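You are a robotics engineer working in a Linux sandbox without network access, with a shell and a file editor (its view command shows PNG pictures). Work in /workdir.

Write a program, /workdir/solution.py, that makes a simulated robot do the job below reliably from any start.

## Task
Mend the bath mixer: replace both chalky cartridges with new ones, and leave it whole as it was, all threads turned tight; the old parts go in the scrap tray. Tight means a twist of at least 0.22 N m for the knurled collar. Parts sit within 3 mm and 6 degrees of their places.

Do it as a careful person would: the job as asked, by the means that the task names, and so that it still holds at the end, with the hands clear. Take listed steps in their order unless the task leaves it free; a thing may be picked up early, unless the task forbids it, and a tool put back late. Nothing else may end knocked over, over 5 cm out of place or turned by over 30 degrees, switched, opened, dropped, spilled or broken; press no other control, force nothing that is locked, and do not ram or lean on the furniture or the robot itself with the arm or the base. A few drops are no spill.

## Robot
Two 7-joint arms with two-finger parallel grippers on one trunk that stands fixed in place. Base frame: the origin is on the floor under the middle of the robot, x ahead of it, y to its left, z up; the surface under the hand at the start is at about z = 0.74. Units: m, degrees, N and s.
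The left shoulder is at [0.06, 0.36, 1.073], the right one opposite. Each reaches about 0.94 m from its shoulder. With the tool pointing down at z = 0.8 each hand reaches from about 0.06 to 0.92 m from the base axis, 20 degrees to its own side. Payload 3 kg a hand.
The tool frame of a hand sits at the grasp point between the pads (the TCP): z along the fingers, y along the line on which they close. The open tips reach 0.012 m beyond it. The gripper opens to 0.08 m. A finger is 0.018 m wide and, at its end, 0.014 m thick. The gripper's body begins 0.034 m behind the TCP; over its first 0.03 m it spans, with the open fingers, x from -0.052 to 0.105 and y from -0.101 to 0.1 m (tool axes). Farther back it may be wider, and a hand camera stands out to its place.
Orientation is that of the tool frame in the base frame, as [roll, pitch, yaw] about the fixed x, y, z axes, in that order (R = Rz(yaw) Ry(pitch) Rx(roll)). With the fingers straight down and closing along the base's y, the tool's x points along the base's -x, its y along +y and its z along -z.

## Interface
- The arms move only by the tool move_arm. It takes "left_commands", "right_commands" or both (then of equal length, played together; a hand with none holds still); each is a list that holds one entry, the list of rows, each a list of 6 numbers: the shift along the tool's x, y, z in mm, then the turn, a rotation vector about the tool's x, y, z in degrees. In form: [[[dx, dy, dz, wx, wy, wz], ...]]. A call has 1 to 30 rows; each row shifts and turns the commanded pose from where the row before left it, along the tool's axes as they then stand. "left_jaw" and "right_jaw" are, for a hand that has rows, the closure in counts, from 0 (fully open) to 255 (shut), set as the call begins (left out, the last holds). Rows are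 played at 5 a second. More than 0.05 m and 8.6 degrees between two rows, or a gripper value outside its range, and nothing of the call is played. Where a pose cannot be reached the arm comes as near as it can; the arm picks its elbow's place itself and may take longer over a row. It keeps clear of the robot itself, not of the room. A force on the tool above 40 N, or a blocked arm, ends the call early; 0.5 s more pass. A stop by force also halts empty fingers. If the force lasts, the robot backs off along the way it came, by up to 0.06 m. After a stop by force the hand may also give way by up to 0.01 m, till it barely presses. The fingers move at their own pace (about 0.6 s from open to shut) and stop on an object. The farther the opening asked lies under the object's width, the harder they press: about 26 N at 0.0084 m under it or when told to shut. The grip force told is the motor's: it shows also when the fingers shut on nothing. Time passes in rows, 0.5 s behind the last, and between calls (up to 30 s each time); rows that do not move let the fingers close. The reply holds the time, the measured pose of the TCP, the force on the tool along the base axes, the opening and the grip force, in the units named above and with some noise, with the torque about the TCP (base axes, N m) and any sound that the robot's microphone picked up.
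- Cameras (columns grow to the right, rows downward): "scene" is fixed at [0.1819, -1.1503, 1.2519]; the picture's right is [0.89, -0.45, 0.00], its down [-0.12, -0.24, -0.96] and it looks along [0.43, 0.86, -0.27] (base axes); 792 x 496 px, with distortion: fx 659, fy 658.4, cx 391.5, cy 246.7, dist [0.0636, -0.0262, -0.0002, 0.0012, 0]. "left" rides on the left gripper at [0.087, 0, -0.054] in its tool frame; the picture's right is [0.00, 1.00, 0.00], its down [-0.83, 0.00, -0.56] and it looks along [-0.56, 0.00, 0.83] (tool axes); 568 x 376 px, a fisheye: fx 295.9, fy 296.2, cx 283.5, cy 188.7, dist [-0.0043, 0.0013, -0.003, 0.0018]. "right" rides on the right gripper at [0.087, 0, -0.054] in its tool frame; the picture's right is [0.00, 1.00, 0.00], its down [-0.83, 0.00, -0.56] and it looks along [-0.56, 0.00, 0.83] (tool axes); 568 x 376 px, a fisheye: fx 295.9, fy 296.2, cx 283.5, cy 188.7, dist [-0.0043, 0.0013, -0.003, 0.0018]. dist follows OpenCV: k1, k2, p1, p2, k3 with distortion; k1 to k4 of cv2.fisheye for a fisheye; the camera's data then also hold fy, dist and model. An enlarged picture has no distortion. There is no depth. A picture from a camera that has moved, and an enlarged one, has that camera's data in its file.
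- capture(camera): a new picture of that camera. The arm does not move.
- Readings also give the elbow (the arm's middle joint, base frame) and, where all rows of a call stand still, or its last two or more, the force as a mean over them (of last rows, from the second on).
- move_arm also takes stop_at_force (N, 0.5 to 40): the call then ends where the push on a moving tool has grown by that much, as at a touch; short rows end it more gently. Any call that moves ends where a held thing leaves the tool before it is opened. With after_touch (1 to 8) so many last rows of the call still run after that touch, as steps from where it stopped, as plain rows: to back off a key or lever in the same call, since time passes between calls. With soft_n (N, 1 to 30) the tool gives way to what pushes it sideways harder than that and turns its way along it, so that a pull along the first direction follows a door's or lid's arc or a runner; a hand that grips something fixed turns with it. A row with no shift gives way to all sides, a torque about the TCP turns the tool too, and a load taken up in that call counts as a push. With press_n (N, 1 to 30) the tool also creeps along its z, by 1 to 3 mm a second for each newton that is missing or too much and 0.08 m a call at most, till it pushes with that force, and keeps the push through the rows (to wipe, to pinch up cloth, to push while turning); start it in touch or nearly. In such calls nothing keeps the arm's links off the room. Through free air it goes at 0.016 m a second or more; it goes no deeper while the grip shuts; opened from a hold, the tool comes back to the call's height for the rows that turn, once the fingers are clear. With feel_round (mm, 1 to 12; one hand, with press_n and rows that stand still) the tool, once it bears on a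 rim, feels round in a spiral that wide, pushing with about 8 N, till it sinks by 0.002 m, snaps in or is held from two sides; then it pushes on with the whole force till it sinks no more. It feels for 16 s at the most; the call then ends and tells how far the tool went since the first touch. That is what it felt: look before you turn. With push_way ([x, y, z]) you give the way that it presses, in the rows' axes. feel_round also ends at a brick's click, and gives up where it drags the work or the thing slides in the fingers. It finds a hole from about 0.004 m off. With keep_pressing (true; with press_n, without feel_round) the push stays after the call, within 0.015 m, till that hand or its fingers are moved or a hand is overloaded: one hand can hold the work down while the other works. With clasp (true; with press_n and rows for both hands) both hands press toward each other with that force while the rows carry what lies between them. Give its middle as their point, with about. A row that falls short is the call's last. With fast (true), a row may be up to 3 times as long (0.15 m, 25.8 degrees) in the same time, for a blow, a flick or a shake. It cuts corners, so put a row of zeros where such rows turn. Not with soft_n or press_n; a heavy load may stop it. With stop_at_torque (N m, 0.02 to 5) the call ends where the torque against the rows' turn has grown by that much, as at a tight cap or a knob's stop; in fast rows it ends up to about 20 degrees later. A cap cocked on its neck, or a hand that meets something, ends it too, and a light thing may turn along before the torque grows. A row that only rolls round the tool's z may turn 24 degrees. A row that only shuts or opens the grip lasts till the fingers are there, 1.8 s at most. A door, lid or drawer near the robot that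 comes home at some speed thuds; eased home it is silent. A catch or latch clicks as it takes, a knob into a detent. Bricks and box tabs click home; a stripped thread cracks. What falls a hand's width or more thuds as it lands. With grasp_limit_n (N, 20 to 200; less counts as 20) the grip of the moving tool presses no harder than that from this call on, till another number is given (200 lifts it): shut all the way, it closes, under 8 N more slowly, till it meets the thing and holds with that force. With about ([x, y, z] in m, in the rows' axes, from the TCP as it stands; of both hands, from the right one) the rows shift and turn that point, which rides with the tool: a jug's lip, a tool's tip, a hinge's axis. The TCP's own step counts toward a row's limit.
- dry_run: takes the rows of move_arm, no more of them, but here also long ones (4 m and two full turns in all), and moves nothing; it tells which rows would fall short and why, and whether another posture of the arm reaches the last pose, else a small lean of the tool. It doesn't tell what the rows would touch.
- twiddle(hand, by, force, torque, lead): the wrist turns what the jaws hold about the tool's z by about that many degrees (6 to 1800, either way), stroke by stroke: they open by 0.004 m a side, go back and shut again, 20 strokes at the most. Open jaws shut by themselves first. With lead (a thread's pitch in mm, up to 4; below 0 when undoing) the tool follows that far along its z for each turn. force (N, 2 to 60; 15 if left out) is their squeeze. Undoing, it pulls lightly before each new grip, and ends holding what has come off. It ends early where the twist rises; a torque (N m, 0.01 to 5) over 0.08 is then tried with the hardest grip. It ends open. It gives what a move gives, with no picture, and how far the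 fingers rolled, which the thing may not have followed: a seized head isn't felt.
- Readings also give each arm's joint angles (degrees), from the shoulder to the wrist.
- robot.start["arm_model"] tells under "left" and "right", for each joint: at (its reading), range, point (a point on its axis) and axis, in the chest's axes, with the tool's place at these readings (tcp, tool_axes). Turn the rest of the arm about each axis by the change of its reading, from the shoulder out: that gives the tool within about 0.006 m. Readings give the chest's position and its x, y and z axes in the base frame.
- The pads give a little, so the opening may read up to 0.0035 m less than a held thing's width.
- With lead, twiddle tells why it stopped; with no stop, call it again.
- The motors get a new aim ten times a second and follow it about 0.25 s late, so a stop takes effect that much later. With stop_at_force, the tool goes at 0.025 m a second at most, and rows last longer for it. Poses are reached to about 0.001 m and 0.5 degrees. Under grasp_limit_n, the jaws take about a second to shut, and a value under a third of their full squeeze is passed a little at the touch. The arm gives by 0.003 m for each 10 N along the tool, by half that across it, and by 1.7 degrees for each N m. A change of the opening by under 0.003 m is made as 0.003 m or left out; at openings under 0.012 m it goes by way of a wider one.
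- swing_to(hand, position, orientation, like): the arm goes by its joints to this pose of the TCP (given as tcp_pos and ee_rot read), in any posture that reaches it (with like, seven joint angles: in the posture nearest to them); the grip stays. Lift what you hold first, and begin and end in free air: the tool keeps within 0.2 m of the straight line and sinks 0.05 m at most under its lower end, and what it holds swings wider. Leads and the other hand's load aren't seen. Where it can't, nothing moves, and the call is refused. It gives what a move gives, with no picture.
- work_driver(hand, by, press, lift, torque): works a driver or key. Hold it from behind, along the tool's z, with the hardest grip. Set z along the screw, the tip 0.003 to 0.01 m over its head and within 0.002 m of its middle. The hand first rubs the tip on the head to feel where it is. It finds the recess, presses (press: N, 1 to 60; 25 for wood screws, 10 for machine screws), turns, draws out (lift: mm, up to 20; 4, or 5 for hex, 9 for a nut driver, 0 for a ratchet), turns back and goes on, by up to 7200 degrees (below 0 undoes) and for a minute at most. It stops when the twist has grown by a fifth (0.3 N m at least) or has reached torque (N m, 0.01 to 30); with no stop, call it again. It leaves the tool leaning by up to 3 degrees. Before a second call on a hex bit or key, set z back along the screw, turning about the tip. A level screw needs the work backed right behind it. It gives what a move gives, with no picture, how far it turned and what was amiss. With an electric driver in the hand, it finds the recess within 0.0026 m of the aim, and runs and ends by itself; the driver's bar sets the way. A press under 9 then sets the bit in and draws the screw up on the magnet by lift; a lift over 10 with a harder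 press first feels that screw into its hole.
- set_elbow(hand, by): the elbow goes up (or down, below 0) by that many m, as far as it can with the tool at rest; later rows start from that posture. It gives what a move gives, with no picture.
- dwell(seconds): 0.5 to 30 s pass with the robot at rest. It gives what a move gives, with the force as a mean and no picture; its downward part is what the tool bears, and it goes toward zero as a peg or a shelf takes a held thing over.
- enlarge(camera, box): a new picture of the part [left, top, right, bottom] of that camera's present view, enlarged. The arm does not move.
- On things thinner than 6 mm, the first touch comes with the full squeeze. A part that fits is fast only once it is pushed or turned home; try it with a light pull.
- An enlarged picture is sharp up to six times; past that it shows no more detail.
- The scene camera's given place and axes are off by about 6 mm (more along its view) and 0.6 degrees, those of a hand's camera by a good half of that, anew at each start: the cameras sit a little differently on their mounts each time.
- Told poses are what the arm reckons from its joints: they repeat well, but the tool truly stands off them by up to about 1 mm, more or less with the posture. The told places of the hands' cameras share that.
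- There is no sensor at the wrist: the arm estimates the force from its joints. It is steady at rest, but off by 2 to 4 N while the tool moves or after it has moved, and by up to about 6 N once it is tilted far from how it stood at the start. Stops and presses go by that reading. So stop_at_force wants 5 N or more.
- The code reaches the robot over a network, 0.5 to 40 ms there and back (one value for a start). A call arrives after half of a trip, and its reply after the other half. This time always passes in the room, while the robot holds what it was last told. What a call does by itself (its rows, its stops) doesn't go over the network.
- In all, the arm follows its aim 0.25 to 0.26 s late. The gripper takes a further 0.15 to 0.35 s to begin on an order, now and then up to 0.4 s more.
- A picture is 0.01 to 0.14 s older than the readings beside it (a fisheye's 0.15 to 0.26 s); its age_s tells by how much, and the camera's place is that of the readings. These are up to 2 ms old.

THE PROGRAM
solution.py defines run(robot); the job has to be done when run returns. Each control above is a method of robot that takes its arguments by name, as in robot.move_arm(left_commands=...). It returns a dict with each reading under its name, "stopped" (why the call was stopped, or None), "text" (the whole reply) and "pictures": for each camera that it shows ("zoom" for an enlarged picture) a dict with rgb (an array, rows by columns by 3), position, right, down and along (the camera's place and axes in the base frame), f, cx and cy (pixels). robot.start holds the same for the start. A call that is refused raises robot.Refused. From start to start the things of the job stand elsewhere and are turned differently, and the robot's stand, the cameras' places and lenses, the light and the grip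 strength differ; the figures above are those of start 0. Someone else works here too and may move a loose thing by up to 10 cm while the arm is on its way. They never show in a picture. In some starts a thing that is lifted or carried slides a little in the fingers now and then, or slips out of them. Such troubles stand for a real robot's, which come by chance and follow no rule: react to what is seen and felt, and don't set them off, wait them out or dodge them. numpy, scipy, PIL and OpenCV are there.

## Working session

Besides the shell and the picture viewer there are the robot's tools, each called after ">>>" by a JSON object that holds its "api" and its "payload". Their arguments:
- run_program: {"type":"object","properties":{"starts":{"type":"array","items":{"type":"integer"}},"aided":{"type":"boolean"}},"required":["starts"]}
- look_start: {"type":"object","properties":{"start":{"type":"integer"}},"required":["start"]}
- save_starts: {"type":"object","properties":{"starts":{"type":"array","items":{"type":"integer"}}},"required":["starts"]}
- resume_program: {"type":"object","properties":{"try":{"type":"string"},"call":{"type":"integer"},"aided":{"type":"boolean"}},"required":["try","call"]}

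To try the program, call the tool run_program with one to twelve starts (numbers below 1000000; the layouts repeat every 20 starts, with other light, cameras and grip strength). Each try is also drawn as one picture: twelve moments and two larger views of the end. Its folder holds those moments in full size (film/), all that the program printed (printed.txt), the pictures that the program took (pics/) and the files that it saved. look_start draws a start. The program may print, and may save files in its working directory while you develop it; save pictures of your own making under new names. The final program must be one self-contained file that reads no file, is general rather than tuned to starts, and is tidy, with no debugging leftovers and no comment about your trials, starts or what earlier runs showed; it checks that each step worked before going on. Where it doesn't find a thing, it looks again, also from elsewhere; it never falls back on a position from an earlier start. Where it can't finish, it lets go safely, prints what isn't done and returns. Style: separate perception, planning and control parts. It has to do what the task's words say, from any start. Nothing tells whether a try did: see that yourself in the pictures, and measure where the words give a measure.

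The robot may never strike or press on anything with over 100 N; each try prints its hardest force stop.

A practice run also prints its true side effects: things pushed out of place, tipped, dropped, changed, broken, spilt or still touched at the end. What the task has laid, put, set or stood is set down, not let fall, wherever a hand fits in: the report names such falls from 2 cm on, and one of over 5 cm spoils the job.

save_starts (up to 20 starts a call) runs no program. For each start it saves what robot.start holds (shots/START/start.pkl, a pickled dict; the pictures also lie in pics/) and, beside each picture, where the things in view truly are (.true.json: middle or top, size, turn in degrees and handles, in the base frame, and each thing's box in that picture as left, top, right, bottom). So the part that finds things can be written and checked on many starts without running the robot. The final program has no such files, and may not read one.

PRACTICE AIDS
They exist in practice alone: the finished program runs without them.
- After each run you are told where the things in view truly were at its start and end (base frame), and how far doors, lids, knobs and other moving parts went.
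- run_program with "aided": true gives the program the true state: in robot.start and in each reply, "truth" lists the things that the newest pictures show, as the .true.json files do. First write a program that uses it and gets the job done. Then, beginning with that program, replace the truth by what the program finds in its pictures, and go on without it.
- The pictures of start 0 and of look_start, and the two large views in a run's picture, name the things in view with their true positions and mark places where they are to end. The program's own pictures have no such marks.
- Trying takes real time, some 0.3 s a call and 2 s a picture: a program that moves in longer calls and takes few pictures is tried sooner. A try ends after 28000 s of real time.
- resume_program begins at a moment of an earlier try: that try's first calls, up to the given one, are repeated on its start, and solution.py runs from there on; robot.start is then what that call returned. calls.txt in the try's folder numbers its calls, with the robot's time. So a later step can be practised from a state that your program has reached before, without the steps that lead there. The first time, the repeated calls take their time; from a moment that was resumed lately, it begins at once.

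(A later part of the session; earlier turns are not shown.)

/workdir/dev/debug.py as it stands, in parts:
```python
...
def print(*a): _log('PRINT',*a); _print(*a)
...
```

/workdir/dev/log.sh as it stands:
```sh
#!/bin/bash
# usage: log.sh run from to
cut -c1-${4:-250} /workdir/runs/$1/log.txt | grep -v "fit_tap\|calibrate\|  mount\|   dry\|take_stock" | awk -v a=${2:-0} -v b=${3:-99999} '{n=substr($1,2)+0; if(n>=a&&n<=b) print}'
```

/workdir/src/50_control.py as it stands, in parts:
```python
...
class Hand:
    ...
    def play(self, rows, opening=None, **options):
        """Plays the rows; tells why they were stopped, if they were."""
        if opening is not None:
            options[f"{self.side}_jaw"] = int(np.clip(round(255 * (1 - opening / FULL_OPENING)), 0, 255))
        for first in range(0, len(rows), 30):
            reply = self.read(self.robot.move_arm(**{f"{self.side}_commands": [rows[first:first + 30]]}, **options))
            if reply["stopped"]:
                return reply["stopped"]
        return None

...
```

```bash
cd /workdir && dev/log.sh 016_start3 0 9999 270 | awk '/fit_on/{f=1} f' | sed 's/move_arm //; s/ g [0-9.]* / /' | grep -v "regrip\|check_on_tap .* collar\|lost \[\] strays \[\]" | head -120
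```

```text
[300 t639] fit_on ['left', 'new cartridge', 'hot tap']
[304 t644]   fit93 check_grip new cartridge sup 0.76 [0.6807 0.0457 0.8487] tilt 0.4 yaw -15 moved [ 0.2  0.  -0.2] err [ 0.5 -0.4  0.7] 0.4s
[307 t647]   fit95 check_grip new cartridge sup 0.73 [0.6797 0.0447 0.8292] tilt 0.4 yaw -15 moved [-0.1  0.   0.3] err [-0.1 -0.3  1.2] 0.4s
[313 t655]    left {'stop_at_force': 7} p [0.6815, 0.0454, 0.8621] [-179.4, -0.7, 179.8] F [0.1, 1.6, 0.8] T [-0.36, -0.03, 0.19] w 0.0173 STOP ['stopped in row 9 (left hand): force']
[314 t672]    left {'press_n': 10, 'feel_round': 3} p [0.6818, 0.0459, 0.8509] [-179.4, -1.1, 179.7] F [-0.9, 0.8, 6.9] T [-0.22, 0.05, 0.06] w 0.0173  ['the left tool went since the first touch: [0.0005, 0.0004, -0.0112]']
[315 t674]    left {'press_n': 30} p [0.6818, 0.0452, 0.841] [-179.2, -0.7, 179.2] F [-11.0, 6.4, 29.2] T [-0.23, 0.31, 0.11] w 0.0173  []
[319 t678] release ['left', 'new cartridge', 'hot tap']
[323 t683]   fit98 check_on_tap new cartridge sup 0.76 [0.6802 0.0448 0.8012] tilt 1.4 yaw -15 moved [-0.1 -0.4  1.3] err [-0.   0.1  1.1] 0.7s
[323 t683] plan ['new cartridge']
[324 t683]    -> left [0.5579 0.0973 0.7825] yaw 0 lean 0 0.0425 direct
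[324 t683] pick ['new cartridge']
[330 t691]   fit99 check new cartridge sup 0.77 [0.5595 0.0957 0.7404] tilt 0.2 yaw 0 moved [ 1.6 -1.6  0.4] err [ 0.4 -0.4  0.4] 0.6s
[332 t696]    left {'stop_at_force': 9} p [0.56, 0.0956, 0.7828] [-180.0, 0.0, -179.7] F [0.1, 0.0, 1.1] T [-0.29, -0.2, 0.17] w 0.0419  []
[337 t701]   fit100 check_grip new cartridge sup 0.78 [0.5591 0.0956 0.7611] tilt 0.3 yaw 0 moved [-0.2 -0.5  0.5] err [-0.  -0.4  0.1] 0.6s
[338 t701] fit_on ['left', 'new cartridge', 'cold tap']
[342 t707]   fit101 check_grip new cartridge sup 0.74 [ 0.6807 -0.106   0.8515] tilt 0.2 yaw 1 moved [0.1 0.1 0.2] err [-0.4 -0.   0.5] 0.4s
[345 t710]   fit103 check_grip new cartridge sup 0.75 [ 0.6807 -0.1049  0.8299] tilt 0.3 yaw 0 moved [-0.3  0.3  0.3] err [-0.2  0.3  0.9] 0.5s
[351 t718]    left {'stop_at_force': 7} p [0.6803, -0.1051, 0.8626] [-179.6, -0.3, -179.7] F [0.7, 3.4, 2.3] T [-0.57, -0.08, 0.21] w 0.0169 STOP ['stopped in row 7 (left hand): force']
[352 t731]    left {'press_n': 10, 'feel_round': 3} p [0.6788, -0.1036, 0.8537] [-179.1, 0.0, -179.3] F [-0.7, 1.5, 2.7] T [-0.57, -0.17, 0.09] w 0.0173 STOP ['the left tool went since the first touch: [-0.0016, 0.0017, -0.0086]', 'stopped in row 5 (left
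[353 t733]    left {'press_n': 30} p [0.6805, -0.1046, 0.8409] [-179.1, 0.5, -179.2] F [-7.5, 5.0, 29.9] T [-0.19, -0.03, 0.14] w 0.0173  []
[357 t738] release ['left', 'new cartridge', 'cold tap']
[361 t742]   fit106 check_on_tap new cartridge sup 0.81 [ 0.6805 -0.1053  0.802 ] tilt 0.3 yaw 0 moved [ 0.3 -0.2  0. ] err [ 0.4 -0.2  2. ] 0.7s
[361 t742] plan ['cold collar']
[364 t750]    -> right [ 0.4199 -0.0993  0.7605] yaw 0 lean 0 0.013000000000000001 direct
[364 t750] pick ['cold collar']
[369 t757]   fit107 check cold collar sup 0.73 [ 0.4198 -0.1     0.7406] tilt 0.2 yaw 120 moved [-0.1 -0.7  0.6] err [ 0.8 -0.9  0.1] 0.7s
[371 t762]    right {'stop_at_force': 9} p [0.4197, -0.0999, 0.7604] [-179.9, -0.1, 180.0] F [0.0, 1.0, 2.5] T [-0.09, 0.03, 0.02] w 0.0641  []
[374 t766]   fit108 check_grip cold collar sup 0.75 [ 0.42   -0.0999  0.761 ] tilt 0.5 yaw 120 moved [0.4 0.  1.4] err [ 1.  -0.9  1.5] 0.8s
[375 t766] fit_on ['right', 'cold collar', 'cold tap']
[379 t771]   fit109 check_grip cold collar sup 0.75 [ 0.6796 -0.105   0.8914] tilt 0.5 yaw 120 moved [-0.1 -0.4 -0.2] err [ 0.6 -1.   0.9] 0.5s
[382 t775]   fit111 check_grip cold collar sup 0.72 [ 0.6796 -0.1063  0.8371] tilt 0.3 yaw 120 moved [-0.2  0.2  0.1] err [ 0.6 -1.2  0.6] 0.6s
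[388 t784]    right {'stop_at_force': 7} p [0.68, -0.1059, 0.8382] [179.9, -0.2, -179.3] F [1.1, 1.1, 2.0] T [-0.18, 0.03, 0.07] w 0.0394 STOP ['stopped in row 11 (right hand): force']
[389 t786]    right {'press_n': 6} p [0.68, -0.1059, 0.8382] [179.9, -0.2, -179.3] F [0.0, 0.5, 4.9] T [-0.18, 0.04, 0.07] w 0.0394  []
[389 t786] release ['right', 'cold collar', 'cold tap']
[393 t791] tighten ['cold tap']
[399 t804]    right {'stop_at_force': 9} p [0.6798, -0.1062, 0.8392] [179.9, -0.3, -119.7] F [0.2, 0.5, 1.7] T [-0.09, 0.2, 0.17] w 0.0634  []
[402 t835]    twiddle right {'by': 360, 'force': 30, 'lead': 2.0, 'torque': 0.3} p [0.6799, -0.106, 0.8388] [-179.9, -0.7, -120.1] F [0.4, -0.3, 1.5] T [-0.01, 0.11, 0.01] w 0.0605  ['fingers rolled: 360.0', 'strokes: 4']
[411 t873]    twiddle right {'by': 360, 'force': 30, 'lead': 2.0, 'torque': 0.3} p [0.6802, -0.1055, 0.8368] [-179.3, -0.4, -120.5] F [0.5, 0.9, 0.5] T [-0.14, 0.12, 0.0] w 0.0605  ['fingers rolled: 360.0', 'strokes: 4']
[420 t912]    twiddle right {'by': 360, 'force': 30, 'lead': 2.0, 'torque': 0.3} p [0.68, -0.1056, 0.8343] [-179.1, -0.4, -120.3] F [0.0, 0.4, 0.7] T [-0.2, 0.02, 0.03] w 0.0605  ['fingers rolled: 360.0', 'strokes: 4']
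[429 t933]    twiddle right {'by': 360, 'force': 30, 'lead': 2.0, 'torque': 0.3} p [0.6809, -0.105, 0.8335] [-179.3, -0.3, -139.2] F [1.2, 0.6, 0.7] T [-0.09, 0.2, -0.02] w 0.0603 STOP ['fingers rolled: 12.0', 'strokes: 2', 'stopped: the twist at the wrist rose to
[435 t951]    twiddle right {'by': 360, 'force': 30, 'lead': 2.0, 'torque': 0.3} p [0.6803, -0.1056, 0.8339] [-179.9, -0.3, -139.5] F [0.0, 0.9, 1.2] T [-0.13, 0.08, 0.12] w 0.0583 STOP ['fingers rolled: 1.0', 'strokes: 2', 'stopped: the twist at the wrist rose to
[440 t959]    right {'stop_at_torque': 0.308} p [0.6803, -0.1056, 0.8339] [-179.9, -0.3, -140.3] F [-0.1, 1.0, 1.1] T [-0.29, -0.03, -0.13] w 0.0383 STOP ['stopped in row 3 (right hand): the torque grew by the amount asked; the commanded pose is now the 
[441 t960] PRINT The cold collar bears 0.41 N m.
[441 t960] release ['right', 'cold collar', 'cold tap']
[445 t965] plan ['hot collar']
[448 t972]    -> left [0.4808 0.0193 0.7605] yaw 0 lean 0 0.013000000000000001 direct
[448 t972] pick ['hot collar']
[453 t978]   fit129 check hot collar sup 0.72 [0.4802 0.02   0.7392] tilt 0.3 yaw -90 moved [-0.6  0.7 -0.8] err [ 0.1  0.  -1.3] 0.6s
[455 t983]    left {'stop_at_force': 9} p [0.4799, 0.0201, 0.7604] [179.7, -0.1, -180.0] F [-1.2, 2.0, 2.8] T [-0.45, -0.04, 0.22] w 0.0641  []
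[458 t987]   fit130 check_grip hot collar sup 0.72 [0.481  0.0204 0.7599] tilt 0.5 yaw -90 moved [ 0.5 -0.1  0.2] err [ 0.9 -0.6  0.4] 0.7s
[459 t987] fit_on ['left', 'hot collar', 'hot tap']
[463 t992]   fit131 check_grip hot collar sup 0.70 [0.6798 0.0445 0.8907] tilt 0.2 yaw -90 moved [-0.5 -0.2  0.1] err [-0.2 -0.5  0.2] 0.5s
[466 t996]   fit133 check_grip hot collar sup 0.75 [0.6802 0.0452 0.8366] tilt 0.4 yaw -89 moved [0.4 0.4 0.2] err [0.2 0.1 0.1] 0.6s
[467 t1000]    left {'stop_at_force': 7} p [0.68, 0.0452, 0.8385] [179.5, -0.3, -179.1] F [-2.6, 3.0, 7.5] T [-0.21, -0.01, 0.09] w 0.0394  []
[468 t1003]    left {'press_n': 6} p [0.68, 0.0452, 0.8385] [179.5, -0.3, -179.1] F [-1.3, 2.3, 6.3] T [-0.19, -0.05, 0.08] w 0.0394  []
[469 t1004] release ['left', 'hot collar', 'hot tap']
[473 t1008] tighten ['hot tap']
[479 t1020]    left {'stop_at_force': 9} p [0.6808, 0.0453, 0.8378] [180.0, 0.0, 120.4] F [-0.8, 2.1, 0.2] T [-0.5, -0.05, 0.29] w 0.0634  []
[486 t1046]    twiddle left {'by': 360, 'force': 30, 'lead': 2.0, 'torque': 0.3} p [0.68, 0.0452, 0.8367] [180.0, 0.0, -59.6] F [0.8, -0.1, 1.5] T [-0.14, 0.19, 0.25] w 0.0605  ['fingers rolled: 360.0', 'strokes: 3']
[494 t1084]    twiddle left {'by': 360, 'force': 30, 'lead': 2.0, 'torque': 0.3} p [0.6801, 0.0453, 0.8347] [179.8, 0.2, -14.8] F [-1.1, 1.9, 0.5] T [-0.54, -0.01, 0.11] w 0.0583  ['fingers rolled: 360.0', 'strokes: 3']
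[503 t1121]    twiddle left {'by': 360, 'force': 30, 'lead': 2.0, 'torque': 0.3} p [0.6792, 0.0453, 0.8315] [-179.7, 0.1, -14.9] F [-1.2, 1.3, -0.2] T [-0.23, -0.08, 0.27] w 0.0583  ['fingers rolled: 360.0', 'strokes: 3']
[509 t1140]    twiddle left {'by': 360, 'force': 30, 'lead': 2.0, 'torque': 0.3} p [0.6805, 0.0451, 0.8325] [-180.0, 0.1, -19.5] F [-1.2, 1.4, 3.1] T [-0.25, -0.05, 0.3] w 0.0583 STOP ['fingers rolled: 2.0', 'strokes: 2', 'stopped: the twist at the wrist rose to t
[519 t1153]    left {'stop_at_torque': 0.308} p [0.6807, 0.0448, 0.8325] [180.0, 0.1, -20.4] F [-1.4, 0.2, 2.2] T [-0.18, 0.01, 0.03] w 0.0383 STOP ['stopped in row 3 (left hand): the torque grew by the amount asked; the commanded pose is now the measure
[520 t1154] PRINT The hot collar bears 0.01 N m.
[521 t1166]    twiddle left {'by': 360, 'force': 30, 'lead': 2.0, 'torque': 0.3} p [0.6806, 0.0448, 0.8325] [180.0, 0.4, -20.5] F [-0.3, 1.6, 0.5] T [-0.35, 0.03, 0.28] w 0.0583 STOP ['fingers rolled: 0.0', 'strokes: 2', 'stopped: the twist at the wrist rose to th
[527 t1174]    left {'stop_at_torque': 0.308} p [0.6801, 0.045, 0.8323] [180.0, 0.4, -21.0] F [0.9, 0.4, 0.4] T [-0.14, -0.07, 0.35] w 0.0383 STOP ['stopped in row 3 (left hand): the torque grew by the amount asked; the commanded pose is now the measured
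[528 t1175] PRINT The hot collar bears 0.05 N m.
[529 t1187]    twiddle left {'by': 360, 'force': 30, 'lead': 2.0, 'torque': 0.3} p [0.6802, 0.0449, 0.8322] [-179.9, 0.3, -21.1] F [-0.7, 1.2, 2.4] T [-0.21, 0.04, 0.2] w 0.0583 STOP ['fingers rolled: 1.0', 'strokes: 2', 'stopped: the twist at the wrist rose to th
[535 t1196]    left {'stop_at_torque': 0.308} p [0.6802, 0.0452, 0.8323] [180.0, 0.2, -21.5] F [0.0, 1.6, 2.5] T [-0.38, 0.15, -0.02] w 0.0383 STOP ['stopped in row 3 (left hand): the torque grew by the amount asked; the commanded pose is now the measure
[536 t1197] PRINT The hot collar bears 0.18 N m.
[537 t1209]    twiddle left {'by': 360, 'force': 30, 'lead': 2.0, 'torque': 0.3} p [0.6804, 0.0451, 0.8323] [180.0, 0.6, -21.5] F [0.1, 2.8, 1.6] T [-0.48, 0.09, 0.19] w 0.0583 STOP ['fingers rolled: 0.0', 'strokes: 2', 'stopped: the twist at the wrist rose to the
[545 t1224]    left {'stop_at_torque': 0.308} p [0.6801, 0.0453, 0.8324] [179.5, 0.5, -41.1] F [-1.8, -2.1, 1.2] T [-0.37, 0.0, 0.35] w 0.0392  []
[546 t1225] PRINT The hot collar bears 0.19 N m.
[547 t1246]    twiddle left {'by': 360, 'force': 30, 'lead': 2.0, 'torque': 0.3} p [0.6797, 0.0456, 0.8321] [179.9, -0.4, 127.6] F [0.1, 1.7, 1.9] T [-0.37, -0.05, 0.17] w 0.0605 STOP ['fingers rolled: 11.0', 'strokes: 2', 'stopped: the twist at the wrist rose to 
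[554 t1255]    left {'stop_at_torque': 0.308} p [0.6801, 0.0452, 0.8331] [179.9, -0.3, 127.1] F [0.3, 1.0, 1.2] T [-0.35, 0.15, 0.1] w 0.0383 STOP ['stopped in row 4 (left hand): the torque grew by the amount asked; the commanded pose is now the measured
[555 t1256] PRINT The hot collar bears 0.31 N m.
[555 t1256] release ['left', 'hot collar', 'hot tap']
[559 t1261] plan ['hot handle']
[560 t1261]    -> left [0.4595 0.1391 0.76  ] yaw -0 lean 0 0.02 direct
[560 t1261] pick ['hot handle']
[566 t1269]   fit157 check hot handle sup 0.58 [0.46   0.1402 0.7399] tilt 0.4 yaw 45 moved [ 0.6  1.1 -0.1] err [-0.1  0.2 -0.6] 0.8s
[568 t1274]    left {'stop_at_force': 9} p [0.4602, 0.1403, 0.7598] [179.9, 0.2, 179.9] F [-0.1, 2.1, 1.7] T [-0.5, -0.07, 0.36] w 0.056  []
[571 t1278]   fit158 check_grip hot handle sup 0.60 [0.46   0.1404 0.7604] tilt 0.6 yaw 45 moved [ 0.1 -0.1  0.8] err [ 0.2 -0.5 -0.1] 0.6s
[572 t1278] fit_on ['left', 'hot handle', 'hot tap']
[576 t1283]   fit159 check_grip hot handle sup 0.63 [0.6801 0.0435 0.8892] tilt 0.3 yaw -0 moved [ 0.1  0.2 -0. ] err [ 0.1 -0.6  0.7] 0.4s
[579 t1286]   fit161 check_grip hot handle sup 0.66 [0.6799 0.044  0.869 ] tilt 0.3 yaw 0 moved [ 0.  -0.2 -0.3] err [-0.2  0.1  0.5] 0.5s
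[585 t1295]    left {'stop_at_force': 7} p [0.6808, 0.045, 0.8655] [179.8, 1.0, 135.6] F [-2.9, 1.3, 7.3] T [-0.21, -0.07, 0.25] w 0.0302  []
[586 t1298]    left {'press_n': 15} p [0.6809, 0.0448, 0.8654] [179.8, 1.2, 135.6] F [-7.8, 4.2, 15.7] T [-0.23, -0.03, 0.23] w 0.0302  []
[588 t1300] release ['left', 'hot handle', 'hot tap']
[592 t1305]   fit164 check_on_tap hot handle sup 0.68 [0.6809 0.0447 0.8466] tilt 0.5 yaw 1 moved [ 0.3 -0.2 -0.3] err [-0.2 -0.3  1.1] 1.0s
[592 t1305] plan ['cold handle']
[595 t1312]    -> right [ 0.3999 -0.2196  0.76  ] yaw 0 lean 0 0.02 direct
[595 t1312] pick ['cold handle']
[600 t1318]   fit165 check cold handle sup 0.64 [ 0.4003 -0.2194  0.7412] tilt 0.2 yaw 45 moved [0.3 0.1 1.2] err [ 0.2 -0.4  0.7] 0.8s
[602 t1323]    right {'stop_at_force': 9} p [0.3999, -0.2194, 0.7598] [-179.9, -0.2, -179.8] F [0.1, 0.5, 1.3] T [0.01, 0.13, 0.08] w 0.056  []
[605 t1326]   fit166 check_grip cold handle sup 0.64 [ 0.4005 -0.219   0.7614] tilt 0.4 yaw 45 moved [0.2 0.1 1.9] err [ 0.5 -0.9  1.9] 0.6s
[606 t1326] fit_on ['right', 'cold handle', 'cold tap']
[610 t1332]   fit167 check_grip cold handle sup 0.70 [ 0.6806 -0.1066  0.8872] tilt 0.3 yaw 1 moved [ 0.2 -0.1 -0.2] err [ 0.5 -1.7  1.7] 0.4s
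[613 t1335]   fit169 check_grip cold handle sup 0.70 [ 0.6791 -0.1069  0.8696] tilt 0.4 yaw 1 moved [-0.1  0.   0.1] err [ 0.1 -1.   1.1] 0.5s
[616 t1341]    right {'stop_at_force': 7} p [0.6805, -0.1058, 0.8653] [179.9, -0.2, 135.0] F [1.2, 0.3, 2.3] T [-0.13, 0.24, 0.2] w 0.0304 STOP ['stopped in row 15 (right hand): force']
[617 t1344]    right {'press_n': 15} p [0.6806, -0.1057, 0.8652] [179.9, 0.0, 134.9] F [-3.6, -1.8, 13.8] T [-0.26, 0.29, 0.17] w 0.0302  []
[620 t1347] release ['right', 'cold handle', 'cold tap']
[624 t1351]   fit172 check_on_tap cold handle sup 0.62 [ 0.6808 -0.1061  0.8468] tilt 0.5 yaw 0 moved [ 0.3  0.3 -0.3] err [-0.2 -0.9  1.3] 1.0s
[624 t1351] inspect []
[628 t1356]   fit174 check_on_tap cold handle sup 0.70 [ 0.6801 -0.1061  0.8467] tilt 0.4 yaw 0 moved [ 0.   0.5 -0. ] err [-0.9 -1.   1.2] 0.9s
[635 t1369]   fit178 check_on_tap hot handle sup 0.71 [0.6807 0.0454 0.8459] tilt 0.1 yaw 1 moved [ 0.3 -0.1 -0.2] err [-0.3  0.3  0.4] 0.8s
[644 t1385] PRINT The mixer is mended.
[644 t1385] end cpu 162.447327342 real 1521.6093652248383
```

```bash
cd /workdir && cat > solution.py <<'EOF'
import numpy as np
S='right'
def show(robot, tag, rep):
    c=robot.capture(camera=S)
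    tr=[x for x in c['truth'] if 'collar' in x['name'] and np.hypot(x['centre'][0]-rep[S+'_tcp_pos'][0],x['centre'][1]-rep[S+'_tcp_pos'][1])<0.02]
    print(tag, rep[S+'_ee_rot'][2], rep[S+'_joint angles'][6],'T',rep[S+'_wrist_torque'][2],[x['yaw'] for x in tr],end=' | ')
def mv(robot,rows,**k): return robot.move_arm(**{S+'_commands':[rows]},**k)
Z=[0]*6
def run(robot):
    show(robot,'start',robot.start)
    show(robot,'shut',mv(robot,[Z]*6,**{S+'_jaw':255}))
    for i in range(10): show(robot,'+',mv(robot,[[0,0,0,0,0,0.7]]+[Z]*3))
    show(robot,'+10',mv(robot,[[0,0,0,0,0,1]]*10+[Z]*3))
    show(robot,'wait',mv(robot,[Z]*10))
    show(robot,'open',mv(robot,[Z]*6,**{S+'_jaw':50}))
    show(robot,'free+',mv(robot,[[0,0,0,0,0,1]]*5+[Z]*3))
    show(robot,'free-',mv(robot,[[0,0,0,0,0,-1]]*5+[Z]*3))
    show(robot,'shut',mv(robot,[Z]*6,**{S+'_jaw':255}))
    for i in range(16): show(robot,'-',mv(robot,[[0,0,0,0,0,-0.7]]+[Z]*3))
    print()
EOF
dev/log.sh 016_start7 330 480 260 | sed 's/move_arm //; s/ g [0-9.]* / /' | head -70
```

```text
[331 t700] release ['left', 'new cartridge', 'hot tap']
[335 t705]   fit106 check_on_tap new cartridge sup 0.22 [0.6802 0.1957 0.8124] tilt 1.5 yaw -75 moved [ 0.3 -0.1  3.3] err [-1.  -0.1  3.4] 0.7s
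[335 t705] PRINT Trying again, as the new cartridge is not where it was put.
[335 t705] find_again ['new cartridge']
[343 t714]   fit108 check_on_tap new cartridge sup 0.13 [0.6802 0.1959 0.8045] tilt 0.1 yaw 0 moved [-0.  -0.  -5.4] err [-1.8 -0.2 -4.5] 0.6s
[347 t719]   fit110 check_on_tap new cartridge sup 0.80 [0.6793 0.1961 0.8097] tilt 5.0 yaw 0 moved [-0.6  0.1 -0.3] err [0.  0.7 0.6] 0.7s
[354 t729]   fit111 recognise scrap tray sup 0.87 [ 0.6102 -0.092   0.7385] tilt 0.3 yaw 84 moved [ 3.1 -0.8 -1.5] err [ 0.3  0.9 -1. ] 1.2s
[354 t729]    lost [] strays [] leaflet True
[354 t729] plan ['new cartridge']
[357 t734]    -> left [0.6829 0.1969 0.852 ] yaw 0 lean 0 0.0425 direct
[357 t734] pick ['new cartridge']
[360 t739]   fit113 check_on_tap new cartridge sup 0.53 [0.6799 0.1964 0.8103] tilt 3.2 yaw 0 moved [-0.1  0.4  0.6] err [-0.4  0.6  1.3] 0.7s
[362 t745]    left {'stop_at_force': 9} p [0.6817, 0.196, 0.8531] [-180.0, -0.4, -179.9] F [-2.9, 1.6, 0.9] T [-0.23, -0.36, -0.02] w 0.0422  []
[369 t753]   fit114 check_grip new cartridge sup 0.77 [0.6806 0.196  0.8353] tilt 3.2 yaw 0 moved [ 1.  -0.6 -0.9] err [0.4 0.3 0.3] 0.6s
[370 t753] fit_on ['left', 'new cartridge', 'hot tap']
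[374 t757]   fit115 check_grip new cartridge sup 0.75 [0.6793 0.1964 0.8491] tilt 0.2 yaw 0 moved [-0.2  0.3 -0.2] err [0.3 0.3 0.1] 0.4s
[377 t760]   fit117 check_grip new cartridge sup 0.74 [0.6807 0.1961 0.8298] tilt 0.4 yaw -0 moved [ 0.1 -0.3  0.3] err [-0.3  0.3  0.8] 0.4s
[383 t768]    left {'stop_at_force': 7} p [0.6796, 0.1958, 0.8642] [-179.9, 3.2, 179.5] F [-0.9, 0.0, -2.0] T [-0.08, -0.39, 0.04] w 0.0173 STOP ['stopped in row 8 (left hand): force']
[384 t777]    left {'press_n': 10, 'feel_round': 3} p [0.6826, 0.1974, 0.8565] [-179.3, 2.9, 179.6] F [-2.2, 0.9, -1.5] T [-0.34, -0.34, 0.04] w 0.0173 STOP ['the left tool went since the first touch: [0.0028, 0.0015, -0.0078]', 'stopped in row
[385 t780]    left {'press_n': 30} p [0.6839, 0.1961, 0.8545] [-179.2, 3.5, 179.5] F [-8.9, 1.0, 28.4] T [-0.21, -0.07, 0.04] w 0.0173  []
[389 t783] release ['left', 'new cartridge', 'hot tap']
[393 t788]   fit120 check_on_tap new cartridge sup 0.46 [0.6809 0.1961 0.8154] tilt 2.7 yaw 0 moved [0.8 0.3 3.6] err [-0.6  0.3  3.3] 0.6s
[393 t788] plan ['new cartridge']
[394 t788]    -> left [0.6829 0.1963 0.8578] yaw 0 lean 0 0.0425 direct
[394 t788] pick ['new cartridge']
[396 t791]   fit122 check_on_tap new cartridge sup 0.46 [0.6807 0.1963 0.8147] tilt 2.1 yaw 0 moved [0.8 0.3 0.7] err [-1.2  0.4  2.6] 0.6s
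[398 t797]    left {'stop_at_force': 9} p [0.6822, 0.1968, 0.8572] [180.0, -0.1, -179.9] F [-1.8, 1.7, 1.5] T [-0.16, -0.24, 0.15] w 0.0422  []
[401 t801]   fit123 check_grip new cartridge sup 0.77 [0.6809 0.1961 0.8338] tilt 3.7 yaw 1 moved [ 0.8  0.1 -2.2] err [-0.2  0.7  0.7] 0.5s
[402 t801] fit_on ['left', 'new cartridge', 'hot tap']
[406 t805]   fit124 check_grip new cartridge sup 0.73 [0.6812 0.196  0.8483] tilt 0.7 yaw -0 moved [0.1 0.  0. ] err [-0.2  0.9  0.3] 0.4s
[409 t808]   fit126 check_grip new cartridge sup 0.76 [0.6805 0.1953 0.83  ] tilt 0.4 yaw 0 moved [-0.2 -0.1  0.3] err [-0.3  0.2  0. ] 0.4s
[415 t815]    left {'stop_at_force': 7} p [0.6791, 0.1959, 0.8676] [178.7, 3.5, 178.7] F [-2.4, 0.1, 2.0] T [-0.08, -0.22, -0.01] w 0.017 STOP ['stopped in row 7 (left hand): force']
[416 t829]    left {'press_n': 10, 'feel_round': 3} p [0.6811, 0.1933, 0.8579] [178.1, 4.0, 179.2] F [-0.5, 0.5, 1.6] T [0.08, -0.02, 0.05] w 0.0173 STOP ['the left tool went since the first touch: [0.0019, -0.0024, -0.0099]', 'stopped in row 5
[417 t832]    left {'press_n': 30} p [0.6831, 0.1939, 0.8542] [178.0, 4.6, 179.3] F [-10.1, 6.6, 29.2] T [0.1, -0.08, 0.06] w 0.0173  []
[421 t836] release ['left', 'new cartridge', 'hot tap']
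[425 t841]   fit129 check_on_tap new cartridge sup 0.18 [0.6799 0.1957 0.8183] tilt 0.2 yaw 0 moved [ 0.1 -0.3  8.7] err [-3.2  1.7  6.3] 0.6s
[425 t841] PRINT Trying again, as the new cartridge is not where it was put.
[425 t841] find_again ['new cartridge']
[432 t848]   fit131 check_on_tap new cartridge sup 0.14 [0.6798 0.196  0.8015] tilt 0.6 yaw 0 moved [-0.4  0.1 -8.1] err [ -3.2   1.7 -10.5] 0.6s
[436 t853]   fit133 check_on_tap new cartridge sup 0.19 [0.6801 0.1957 0.818 ] tilt 0.2 yaw 0 moved [ 0.1 -0.2  8.1] err [-2.9  1.6  6. ] 0.6s
[440 t858]   fit135 check_on_tap new cartridge sup 0.15 [0.6801 0.196  0.8043] tilt 0.1 yaw 0 moved [ 0.   0.  -5.5] err [-2.8  2.  -7.7] 0.6s
[444 t863]    lost ['new cartridge'] strays [] leaflet True
[448 t867]    lost ['new cartridge'] strays [] leaflet True
[452 t874]    lost ['new cartridge'] strays [] leaflet True
[457 t878]   fit136 recognise new cartridge sup 0.23 [0.7358 0.2113 0.7402] tilt 0.3 yaw -0 moved [-15.6  -5.4   0.2] err  0.4s
[457 t878]   fit137 recognise new cartridge sup 0.29 [0.7226 0.2139 0.7497] tilt 80.0 yaw 12 moved [2.1 3.8 0.1] err  2.5s
[457 t878]    lost ['new cartridge'] strays [array([0.7644, 0.2206])] leaflet True
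[464 t889]   fit138 recognise spares block sup 0.81 [0.6924 0.3928 0.74  ] tilt 0.3 yaw 90 moved [ 0.4  5.5 -0. ] err [ 2.4  2.8 -0. ] 0.5s
[465 t889]   fit139 recognise new cartridge sup 0.29 [0.7399 0.2734 0.74  ] tilt 0.0 yaw -0 moved [ -5.9 -11.1  -0. ] err  0.2s
[465 t889]   fit140 recognise new cartridge sup 0.34 [0.7245 0.2305 0.7596] tilt 103.5 yaw -96 moved [-18.1 -23.1  -0.1] err  1.2s
[465 t889]    lost ['new cartridge'] strays [array([0.761 , 0.3047])] leaflet True
[471 t898]    lost ['new cartridge'] strays [array([0.7524, 0.1321])] leaflet True
[477 t904]    lost ['new cartridge'] strays [] leaflet True
```

>>> {"api": "resume_program", "payload": {"try": "016_start3", "call": 429, "aided": true}}

```text
start 3: the program ran to its end; ended at 984 s after 67 calls; force stops 0; side effects: mixer collar cold is still touched; picture: runs/017_start3/film.png
truly, at the start (base frame, m): brass cartridge middle [0.714, 0.154, 0.772], turned 75.0 degrees; hot tap handle middle [0.68, 0.045, 0.863], turned -90.0 degrees; brass cartridge middle [0.559, 0.096, 0.772], turned -28.0 degrees; cold tap handle middle [0.68, -0.105, 0.863], turned -90.0 degrees; knurled collar middle [0.68, 0.045, 0.821], turned -90.0 degrees; knurled collar middle [0.68, -0.105, 0.821], turned -90.0 degrees; chalky cartridge middle [0.68, 0.045, 0.832], turned -90.0 degrees; chalky cartridge middle [0.68, -0.105, 0.832], turned -90.0 degrees; scrap tray top [0.563, -0.213, 0.744], turned -70.0 degrees; scrap tray middle [0.563, -0.213, 0.752], turned -70.0 degrees; spares block middle [0.69, 0.24, 0.749], turned -90.0 degrees
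truly, at the end (base frame, m): brass cartridge middle [0.681, 0.045, 0.832], turned 57.0 degrees; hot tap handle middle [0.46, 0.14, 0.757], turned -45.0 degrees; brass cartridge middle [0.68, -0.105, 0.832], turned -32.0 degrees; cold tap handle middle [0.4, -0.219, 0.757], turned -45.0 degrees; knurled collar middle [0.48, 0.02, 0.75], turned -30.0 degrees; knurled collar middle [0.68, -0.105, 0.821], turned -95.0 degrees; chalky cartridge middle [0.532, -0.202, 0.776], turned -89.0 degrees; chalky cartridge middle [0.584, -0.199, 0.776], turned -90.0 degrees; scrap tray top [0.564, -0.213, 0.744], turned -70.0 degrees; scrap tray middle [0.564, -0.213, 0.752], turned -70.0 degrees; leaflet middle [0.947, 0.011, 0.873], turned -106.0 degrees; spares block middle [0.69, 0.24, 0.749], turned -90.0 degrees
start -139.2 -11.1 T -0.02 [-94.0] | shut -139.2 -11.1 T 0.17 [-94.0] | + -139.4 -10.8 T 0.03 [-95.0] | + -140.0 -10.2 T 0.25 [-95.0] | + -140.6 -9.8 T 0.17 [-95.0] | + -141.4 -9.0 T 0.32 [-95.0] | + -141.9 -8.5 T 0.49 [-95.0] | + -142.6 -7.8 T 0.3 [-95.0] | + -143.4 -7.1 T 0.23 [-96.0] | + -144.3 -6.3 T 0.64 [-96.0] | + -144.7 -5.9 T 0.61 [-96.0] | + -145.5 -5.2 T 0.42 [-96.0] | +10 -156.0 4.1 T 0.28 [-97.0] | wait -156.2 4.3 T -0.09 [-97.0] | open -156.2 4.3 T 0.0 [-97.0] | free+ -161.4 8.8 T -0.02 [-97.0] | free- -156.3 4.3 T -0.02 [-97.0] | shut -156.3 4.2 T 0.08 [-97.0] | - -156.0 3.9 T -0.27 [-96.0] | - -155.2 3.1 T -0.2 [-96.0] | - -154.3 2.2 T -0.12 [-96.0] | - -154.1 2.0 T -0.14 [-96.0] | - -153.0 1.0 T -0.11 [-96.0] | - -152.3 0.4 T -0.2 [-96.0] | - -151.6 -0.3 T -0.21 [-96.0] | - -151.1 -0.8 T -0.1 [-96.0] | - -150.3 -1.4 T -0.09 [-96.0] | - -149.4 -2.3 T -0.15 [-96.0] | - -148.9 -2.7 T -0.2 [-96.0] | - -148.0 -3.5 T -0.18 [-96.0] | - -147.6 -3.7 T -0.06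 [-95.0] | - -146.6 -4.8 T -0.09 [-95.0] | - -146.1 -5.2 T -0.01 [-95.0] | - -144.9 -6.2 T 0.05 [-95.0] |
```

```bash
cd /workdir; dev/log.sh 016_start7 296 331 300 | sed 's/move_arm //; s/ g [0-9.]* / /'; echo; dev/log.sh 016_start17 0 9999 300 | awk '/plan \[.new/{f=1} f' | sed 's/move_arm //; s/ g [0-9.]* / /' | head -48; echo;  dev/log.sh 016_start2 0 9999 300 | awk '/plan \[.new/{f=1} f' | sed 's/move_arm //; s/ g [0-9.]* / /' | grep "cartridge\|press_n\|force': 7" | head -30
```

```text
[296 t634]    left {'stop_at_force': 7} p [0.6803, 0.0455, 0.8581] [179.4, 0.0, -180.0] F [-3.0, 0.6, 1.2] T [-0.04, -0.5, -0.06] w 0.0173 STOP ['stopped in row 10 (left hand): force']
[297 t636]    left {'press_n': 30} p [0.6806, 0.0457, 0.8406] [179.8, 0.4, -179.9] F [-10.2, 5.9, 29.1] T [-0.22, -0.04, 0.01] w 0.0173  []
[300 t639] release ['left', 'new cartridge', 'cold tap']
[304 t644]   fit98 check_on_tap new cartridge sup 0.82 [0.6805 0.046  0.8005] tilt 0.3 yaw 0 moved [0.4 0.1 1.4] err [-0.5  0.9  0.5] 0.7s
[304 t644] plan ['new cartridge']
[305 t644]    -> left [0.5779 0.1575 0.7825] yaw 75 lean 12 0.0425 direct
[305 t644] pick ['new cartridge']
[309 t652]    lost ['scrap tray'] strays [] leaflet True
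[311 t654]   fit99 check new cartridge sup 0.71 [0.574  0.1564 0.7403] tilt 0.1 yaw 0 moved [-3.8 -1.2  0.3] err [0.1 0.3 0.3] 0.7s
[313 t660]    left {'stop_at_force': 9} p [0.5742, 0.1562, 0.7825] [-179.7, -12.2, -104.9] F [-3.5, -1.2, -0.7] T [0.11, -0.33, 0.18] w 0.0422  []
[316 t664]   fit100 check_grip new cartridge sup 0.71 [0.5737 0.1574 0.7608] tilt 0.7 yaw 1 moved [-0.1 -0.2  0.7] err [-0.   0.2  0.8] 0.6s
[317 t664] fit_on ['left', 'new cartridge', 'hot tap']
[321 t670]   fit101 check_grip new cartridge sup 0.73 [0.6792 0.1965 0.8483] tilt 0.1 yaw -75 moved [ 0.1  0.2 -0.1] err [0.1 0.6 0.3] 0.5s
[324 t674]   fit103 check_grip new cartridge sup 0.73 [0.68   0.1964 0.8306] tilt 0.1 yaw -74 moved [-0.6  0.2  0.4] err [-0.   0.4  0.6] 0.5s
[326 t677]    left {'stop_at_force': 7} p [0.6799, 0.1952, 0.8633] [-179.1, -12.3, 179.6] F [-2.1, -0.8, -2.6] T [0.02, -0.28, 0.04] w 0.0173 STOP ['stopped in row 6 (left hand): force']
[327 t694]    left {'press_n': 10, 'feel_round': 3} p [0.681, 0.1969, 0.8531] [-178.5, -12.6, 179.8] F [-8.8, 0.5, 8.9] T [-0.32, -0.47, 0.11] w 0.0173  ['the left tool went since the first touch: [0.0001, 0.0015, -0.0098]']
[328 t697]    left {'press_n': 30} p [0.6831, 0.1965, 0.8507] [-178.5, -11.8, 179.8] F [-11.7, -0.3, 28.8] T [-0.07, -0.24, -0.03] w 0.0173  []
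[331 t700] release ['left', 'new cartridge', 'hot tap']

[302 t660] plan ['new cartridge']
[305 t666]    -> left [0.8748 0.3    0.7825] yaw -30 lean 12 0.0425 direct
[305 t666] pick ['new cartridge']
[308 t670]    lost ['scrap tray'] strays [] leaflet True
[310 t673]   fit94 check new cartridge sup 0.82 [0.8749 0.3028 0.7401] tilt 0.1 yaw 0 moved [0.2 2.7 0.1] err [-0.  -0.2  0.1] 0.6s
[312 t678]    left {'stop_at_force': 9} p [0.8745, 0.3032, 0.7832] [179.9, 12.0, 150.1] F [2.0, 0.3, -0.4] T [-0.22, 0.17, -0.03] w 0.042  []
[320 t686]   fit95 check_grip new cartridge sup 0.78 [0.8748 0.3039 0.7608] tilt 0.6 yaw -1 moved [0.1 0.5 0.5] err [-0.5  0.7  0.8] 0.5s
[321 t686] fit_on ['left', 'new cartridge', 'hot tap']
[325 t692]   fit96 check_grip new cartridge sup 0.75 [0.6801 0.0949 0.8498] tilt 0.1 yaw 30 moved [0.5 0.2 0. ] err [ 0.1 -0.   0.8] 0.4s
[328 t696]   fit98 check_grip new cartridge sup 0.76 [0.6805 0.0948 0.8305] tilt 0.1 yaw 30 moved [-0.1 -0.1 -0.2] err [0.6 0.8 0.5] 0.4s
[334 t703]    left {'stop_at_force': 7} p [0.681, 0.0948, 0.863] [-179.5, 11.9, -178.9] F [1.2, 0.1, -0.2] T [-0.22, 0.1, 0.16] w 0.0169 STOP ['stopped in row 7 (left hand): force']
[335 t715]    left {'press_n': 10, 'feel_round': 3} p [0.6751, 0.0962, 0.8556] [-179.1, 12.3, -179.0] F [1.9, -0.5, -0.7] T [0.01, 0.05, 0.02] w 0.0171 STOP ['the left tool went since the first touch: [-0.0058, 0.0015, -0.0074]', 'stopped in row 5 (left hand): it sank and bears again
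[336 t718]    left {'press_n': 30} p [0.6774, 0.0959, 0.8495] [-178.8, 12.8, -178.9] F [-3.9, 2.4, 28.0] T [0.03, 0.28, 0.16] w 0.0171  []
[340 t722] release ['left', 'new cartridge', 'hot tap']
[344 t727]   fit101 check_on_tap new cartridge sup 0.77 [0.6804 0.0954 0.8082] tilt 4.6 yaw 30 moved [ 0.3 -0.2  0.2] err [-0.2 -0.1  0.1] 0.6s
[351 t737]   fit102 recognise scrap tray sup 0.60 [ 0.7193 -0.3016  0.7381] tilt 0.2 yaw 104 moved [ 4.9  2.4 -1.9] err [ 0.3  1.4 -1.4] 1.1s
[351 t737]    lost [] strays [] leaflet True
[351 t737] plan ['new cartridge']
[354 t742]    -> left [0.677  0.096  0.8506] yaw 0 lean 0 0.0425 direct
[354 t742] pick ['new cartridge']
[357 t746]   fit104 check_on_tap new cartridge sup 0.42 [0.6797 0.0957 0.8061] tilt 1.3 yaw 30 moved [-0.3  0.  -2. ] err [ 1.  -0.  -1.9] 0.7s
[357 t746] PRINT Trying again, as the new cartridge has gone.
[357 t746] find_again ['new cartridge']
[365 t755]   fit106 check_on_tap new cartridge sup 0.11 [0.6799 0.0959 0.8034] tilt 0.1 yaw -0 moved [-0.1  0.2 -6.5] err [ 2.  -0.1 -4.6] 0.7s
[369 t760]   fit108 check_on_tap new cartridge sup 0.40 [0.6798 0.0957 0.8047] tilt 1.1 yaw -0 moved [ 0.1  0.2 -5.3] err [ 1.2 -0.2 -3.3] 0.6s
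[373 t765]   fit110 check_on_tap new cartridge sup 0.12 [0.6799 0.0951 0.8037] tilt 0.2 yaw -0 moved [-0.  -0.1 -6.2] err [ 1.8 -1.  -4.3] 0.6s
[377 t770]    lost ['new cartridge'] strays [] leaflet True
[381 t774]    lost ['new cartridge'] strays [] leaflet True
[385 t781]    lost ['new cartridge'] strays [] leaflet True
[390 t785]   fit111 recognise new cartridge sup 0.78 [0.7371 0.1896 0.7393] tilt 0.2 yaw 0 moved [ 6.6  2.5 -0.7] err [ 0.  -0.3 -0.7] 0.5s
[390 t785]    lost ['new cartridge'] strays [array([0.7552, 0.0834])] leaflet True
[397 t794]   fit112 recognise spares block sup 0.80 [0.6907 0.2921 0.7397] tilt 0.3 yaw 90 moved [ 1.1  5.4 -0.3] err [ 0.6  2.1 -0.3] 0.6s
[398 t794]   fit113 recognise new cartridge sup 0.80 [0.7378 0.1917 0.7402] tilt 0.1 yaw -0 moved [ 4.6 14.5  0.2] err [0.8 1.7 0.2] 0.3s
[398 t794]    lost ['new cartridge'] strays [array([0.7533, 0.1676])] leaflet True
[405 t802]   fit114 recognise new cartridge sup 0.77 [0.7363 0.1889 0.7396] tilt 0.2 yaw 0 moved [ 4.1 -1.7 -0.4] err [-0.7 -1.  -0.4] 0.4s
[406 t802]   fit115 recognise hot handle sup 0.18 [0.8712 0.1936 0.7398] tilt 0.1 yaw 2 moved [-18.3 -22.3  -0.2] err  0.7s
[406 t802]   fit116 recognise hot handle sup 0.26 [0.8641 0.2128 0.7736] tilt 156.3 yaw 63 moved [-23.2  -9.8  -0. ] err  2.1s
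[406 t802]    lost ['new cartridge', 'hot handle'] strays [array([0.8861, 0.2172])] leaflet True
[412 t811]    lost ['new cartridge', 'hot handle'] strays [] leaflet True
[419 t818]   fit117 recognise hot collar sup 0.63 [0.4801 0.0578 0.7378] tilt 0.2 yaw 0 moved [-0.3  1.9 -2.2] err [ 0.1 -2.1 -2.7] 0.3s
[420 t818]   fit118 recognise hot handle sup 0.51 [0.4793 0.1787 0.739 ] tilt 0.1 yaw 45 moved [-1.1  1.1 -1. ] err [-0.7 -0.3 -1.5] 0.8s
[420 t818]    lost ['new cartridge'] strays [] leaflet True
[426 t826]    lost ['new cartridge'] strays [] leaflet True
[432 t833]    lost ['new cartridge'] strays [] leaflet True
[438 t842]    lost ['new cartridge'] strays [] leaflet True
[442 t846]    lost ['new cartridge'] strays [] leaflet True
[449 t854]   fit119 recognise new cartridge sup 0.78 [0.7362 0.1905 0.7399] tilt 0.3 yaw -0 moved [-0.  -1.5 -0.1] err [-0.7  0.6 -0.1] 0.4s
[449 t854]    lost ['new cartridge'] strays [array([0.8947, 0.2163])] leaflet True

[294 t660] plan ['new cartridge']
[297 t665] pick ['new cartridge']
[302 t672]   fit94 check new cartridge sup 0.81 [0.7349 0.2008 0.7401] tilt 0.1 yaw 0 moved [ 0.1 -0.9  0.1] err [-1.1  0.7  0.1] 0.6s
[312 t685]   fit95 check_grip new cartridge sup 0.81 [0.735  0.2007 0.7611] tilt 0.5 yaw 0 moved [ 0.3 -0.5  0.9] err [-0.1  0.5  1.1] 0.5s
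[313 t685] fit_on ['left', 'new cartridge', 'hot tap']
[317 t690]   fit96 check_grip new cartridge sup 0.79 [0.7803 0.0959 0.8497] tilt 0.2 yaw 15 moved [-0.1  0.2 -0.3] err [-0.7 -0.2  0.7] 0.4s
[320 t693]   fit98 check_grip new cartridge sup 0.78 [0.7792 0.0949 0.8306] tilt 0.3 yaw 15 moved [0.2 0.2 0.2] err [0.1 0.1 0.6] 0.4s
[326 t701]    left {'stop_at_force': 7} p [0.7803, 0.0954, 0.8627] [-179.1, -0.2, 179.6] F [0.1, -1.0, 0.9] T [0.01, 0.05, 0.25] w 0.0172 STOP ['stopped in row 8 (left hand): force']
[327 t713]    left {'press_n': 10, 'feel_round': 3} p [0.781, 0.0977, 0.8529] [-178.2, -0.3, 179.5] F [0.7, -2.5, -0.3] T [0.21, -0.16, 0.11] w 0.0173 STOP ['the left tool went since the first touch: [0.0005, 0.0021, -0.0098]', 'stopped in row 5 (left hand): it sank and bears again, 
[328 t716]    left {'press_n': 30} p [0.7813, 0.0963, 0.8408] [-178.3, 0.3, 179.4] F [-10.5, 0.5, 29.2] T [0.31, 0.04, 0.31] w 0.0172  []
[332 t720] release ['left', 'new cartridge', 'hot tap']
[336 t725]   fit101 check_on_tap new cartridge sup 0.52 [0.7797 0.0959 0.8008] tilt 1.2 yaw 15 moved [0.  0.1 1.1] err [-0.8  0.3  0.8] 0.7s
[336 t725] plan ['new cartridge']
[339 t733] pick ['new cartridge']
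[344 t741]   fit102 check new cartridge sup 0.80 [0.6189 0.1276 0.7403] tilt 0.1 yaw 0 moved [ 1.  -1.7  0.3] err [-0.1 -0.4  0.3] 0.6s
[354 t755]   fit103 check_grip new cartridge sup 0.77 [0.6189 0.1275 0.7614] tilt 0.5 yaw 0 moved [-0.3 -0.1  1.4] err [-0.3 -0.3  1.4] 0.6s
[355 t755] fit_on ['right', 'new cartridge', 'cold tap']
[359 t761]   fit104 check_grip new cartridge sup 0.74 [ 0.7798 -0.0543  0.8498] tilt 0.2 yaw 0 moved [0.2 0.3 0. ] err [-0.3 -0.2  0.8] 0.4s
[362 t764]   fit106 check_grip new cartridge sup 0.74 [ 0.7797 -0.0543  0.8293] tilt 0.4 yaw -0 moved [ 0.3 -0.3 -0.1] err [-0.2  0.6  1.3] 0.4s
[368 t772]    right {'stop_at_force': 7} p [0.7792, -0.0546, 0.863] [179.3, -0.4, 180.0] F [0.8, 0.0, -0.6] T [-0.04, 0.0, 0.4] w 0.0172 STOP ['stopped in row 8 (right hand): force']
[369 t783]    right {'press_n': 10, 'feel_round': 3} p [0.7828, -0.054, 0.8558] [-180.0, -0.7, 178.9] F [-0.9, 0.1, 0.4] T [-0.26, -0.04, 0.06] w 0.0172 STOP ['the right tool went since the first touch: [0.0034, 0.0008, -0.0073]', 'stopped in row 5 (right hand): it sank and bears aga
[370 t786]    right {'press_n': 30} p [0.7827, -0.054, 0.8527] [-179.9, -0.5, 178.9] F [-13.3, -5.8, 28.5] T [-0.42, 0.29, 0.14] w 0.0172  []
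[374 t790] release ['right', 'new cartridge', 'cold tap']
[378 t795]   fit109 check_on_tap new cartridge sup 0.76 [ 0.7792 -0.0546  0.812 ] tilt 5.9 yaw 0 moved [-0.5  0.2  1.2] err [-0.5 -0.4 -0.2] 0.7s
[378 t795] plan ['new cartridge']
[379 t795] pick ['new cartridge']
[382 t799]   fit111 check_on_tap new cartridge sup 0.77 [ 0.7793 -0.0544  0.813 ] tilt 5.7 yaw 0 moved [-0.5  0.2  0.1] err [-0.5 -0.2  0.8] 0.6s
[387 t809]   fit112 check_grip new cartridge sup 0.75 [ 0.781  -0.0543  0.837 ] tilt 3.6 yaw 0 moved [ 1.7  0.5 -0.3] err [ 0.  -0.3  0.9] 0.5s
[388 t809] fit_on ['right', 'new cartridge', 'cold tap']
[392 t813]   fit113 check_grip new cartridge sup 0.72 [ 0.7803 -0.0544  0.8495] tilt 0.3 yaw -0 moved [ 0.1 -0.1 -0. ] err [-0.6 -0.5  1.5] 0.4s
```

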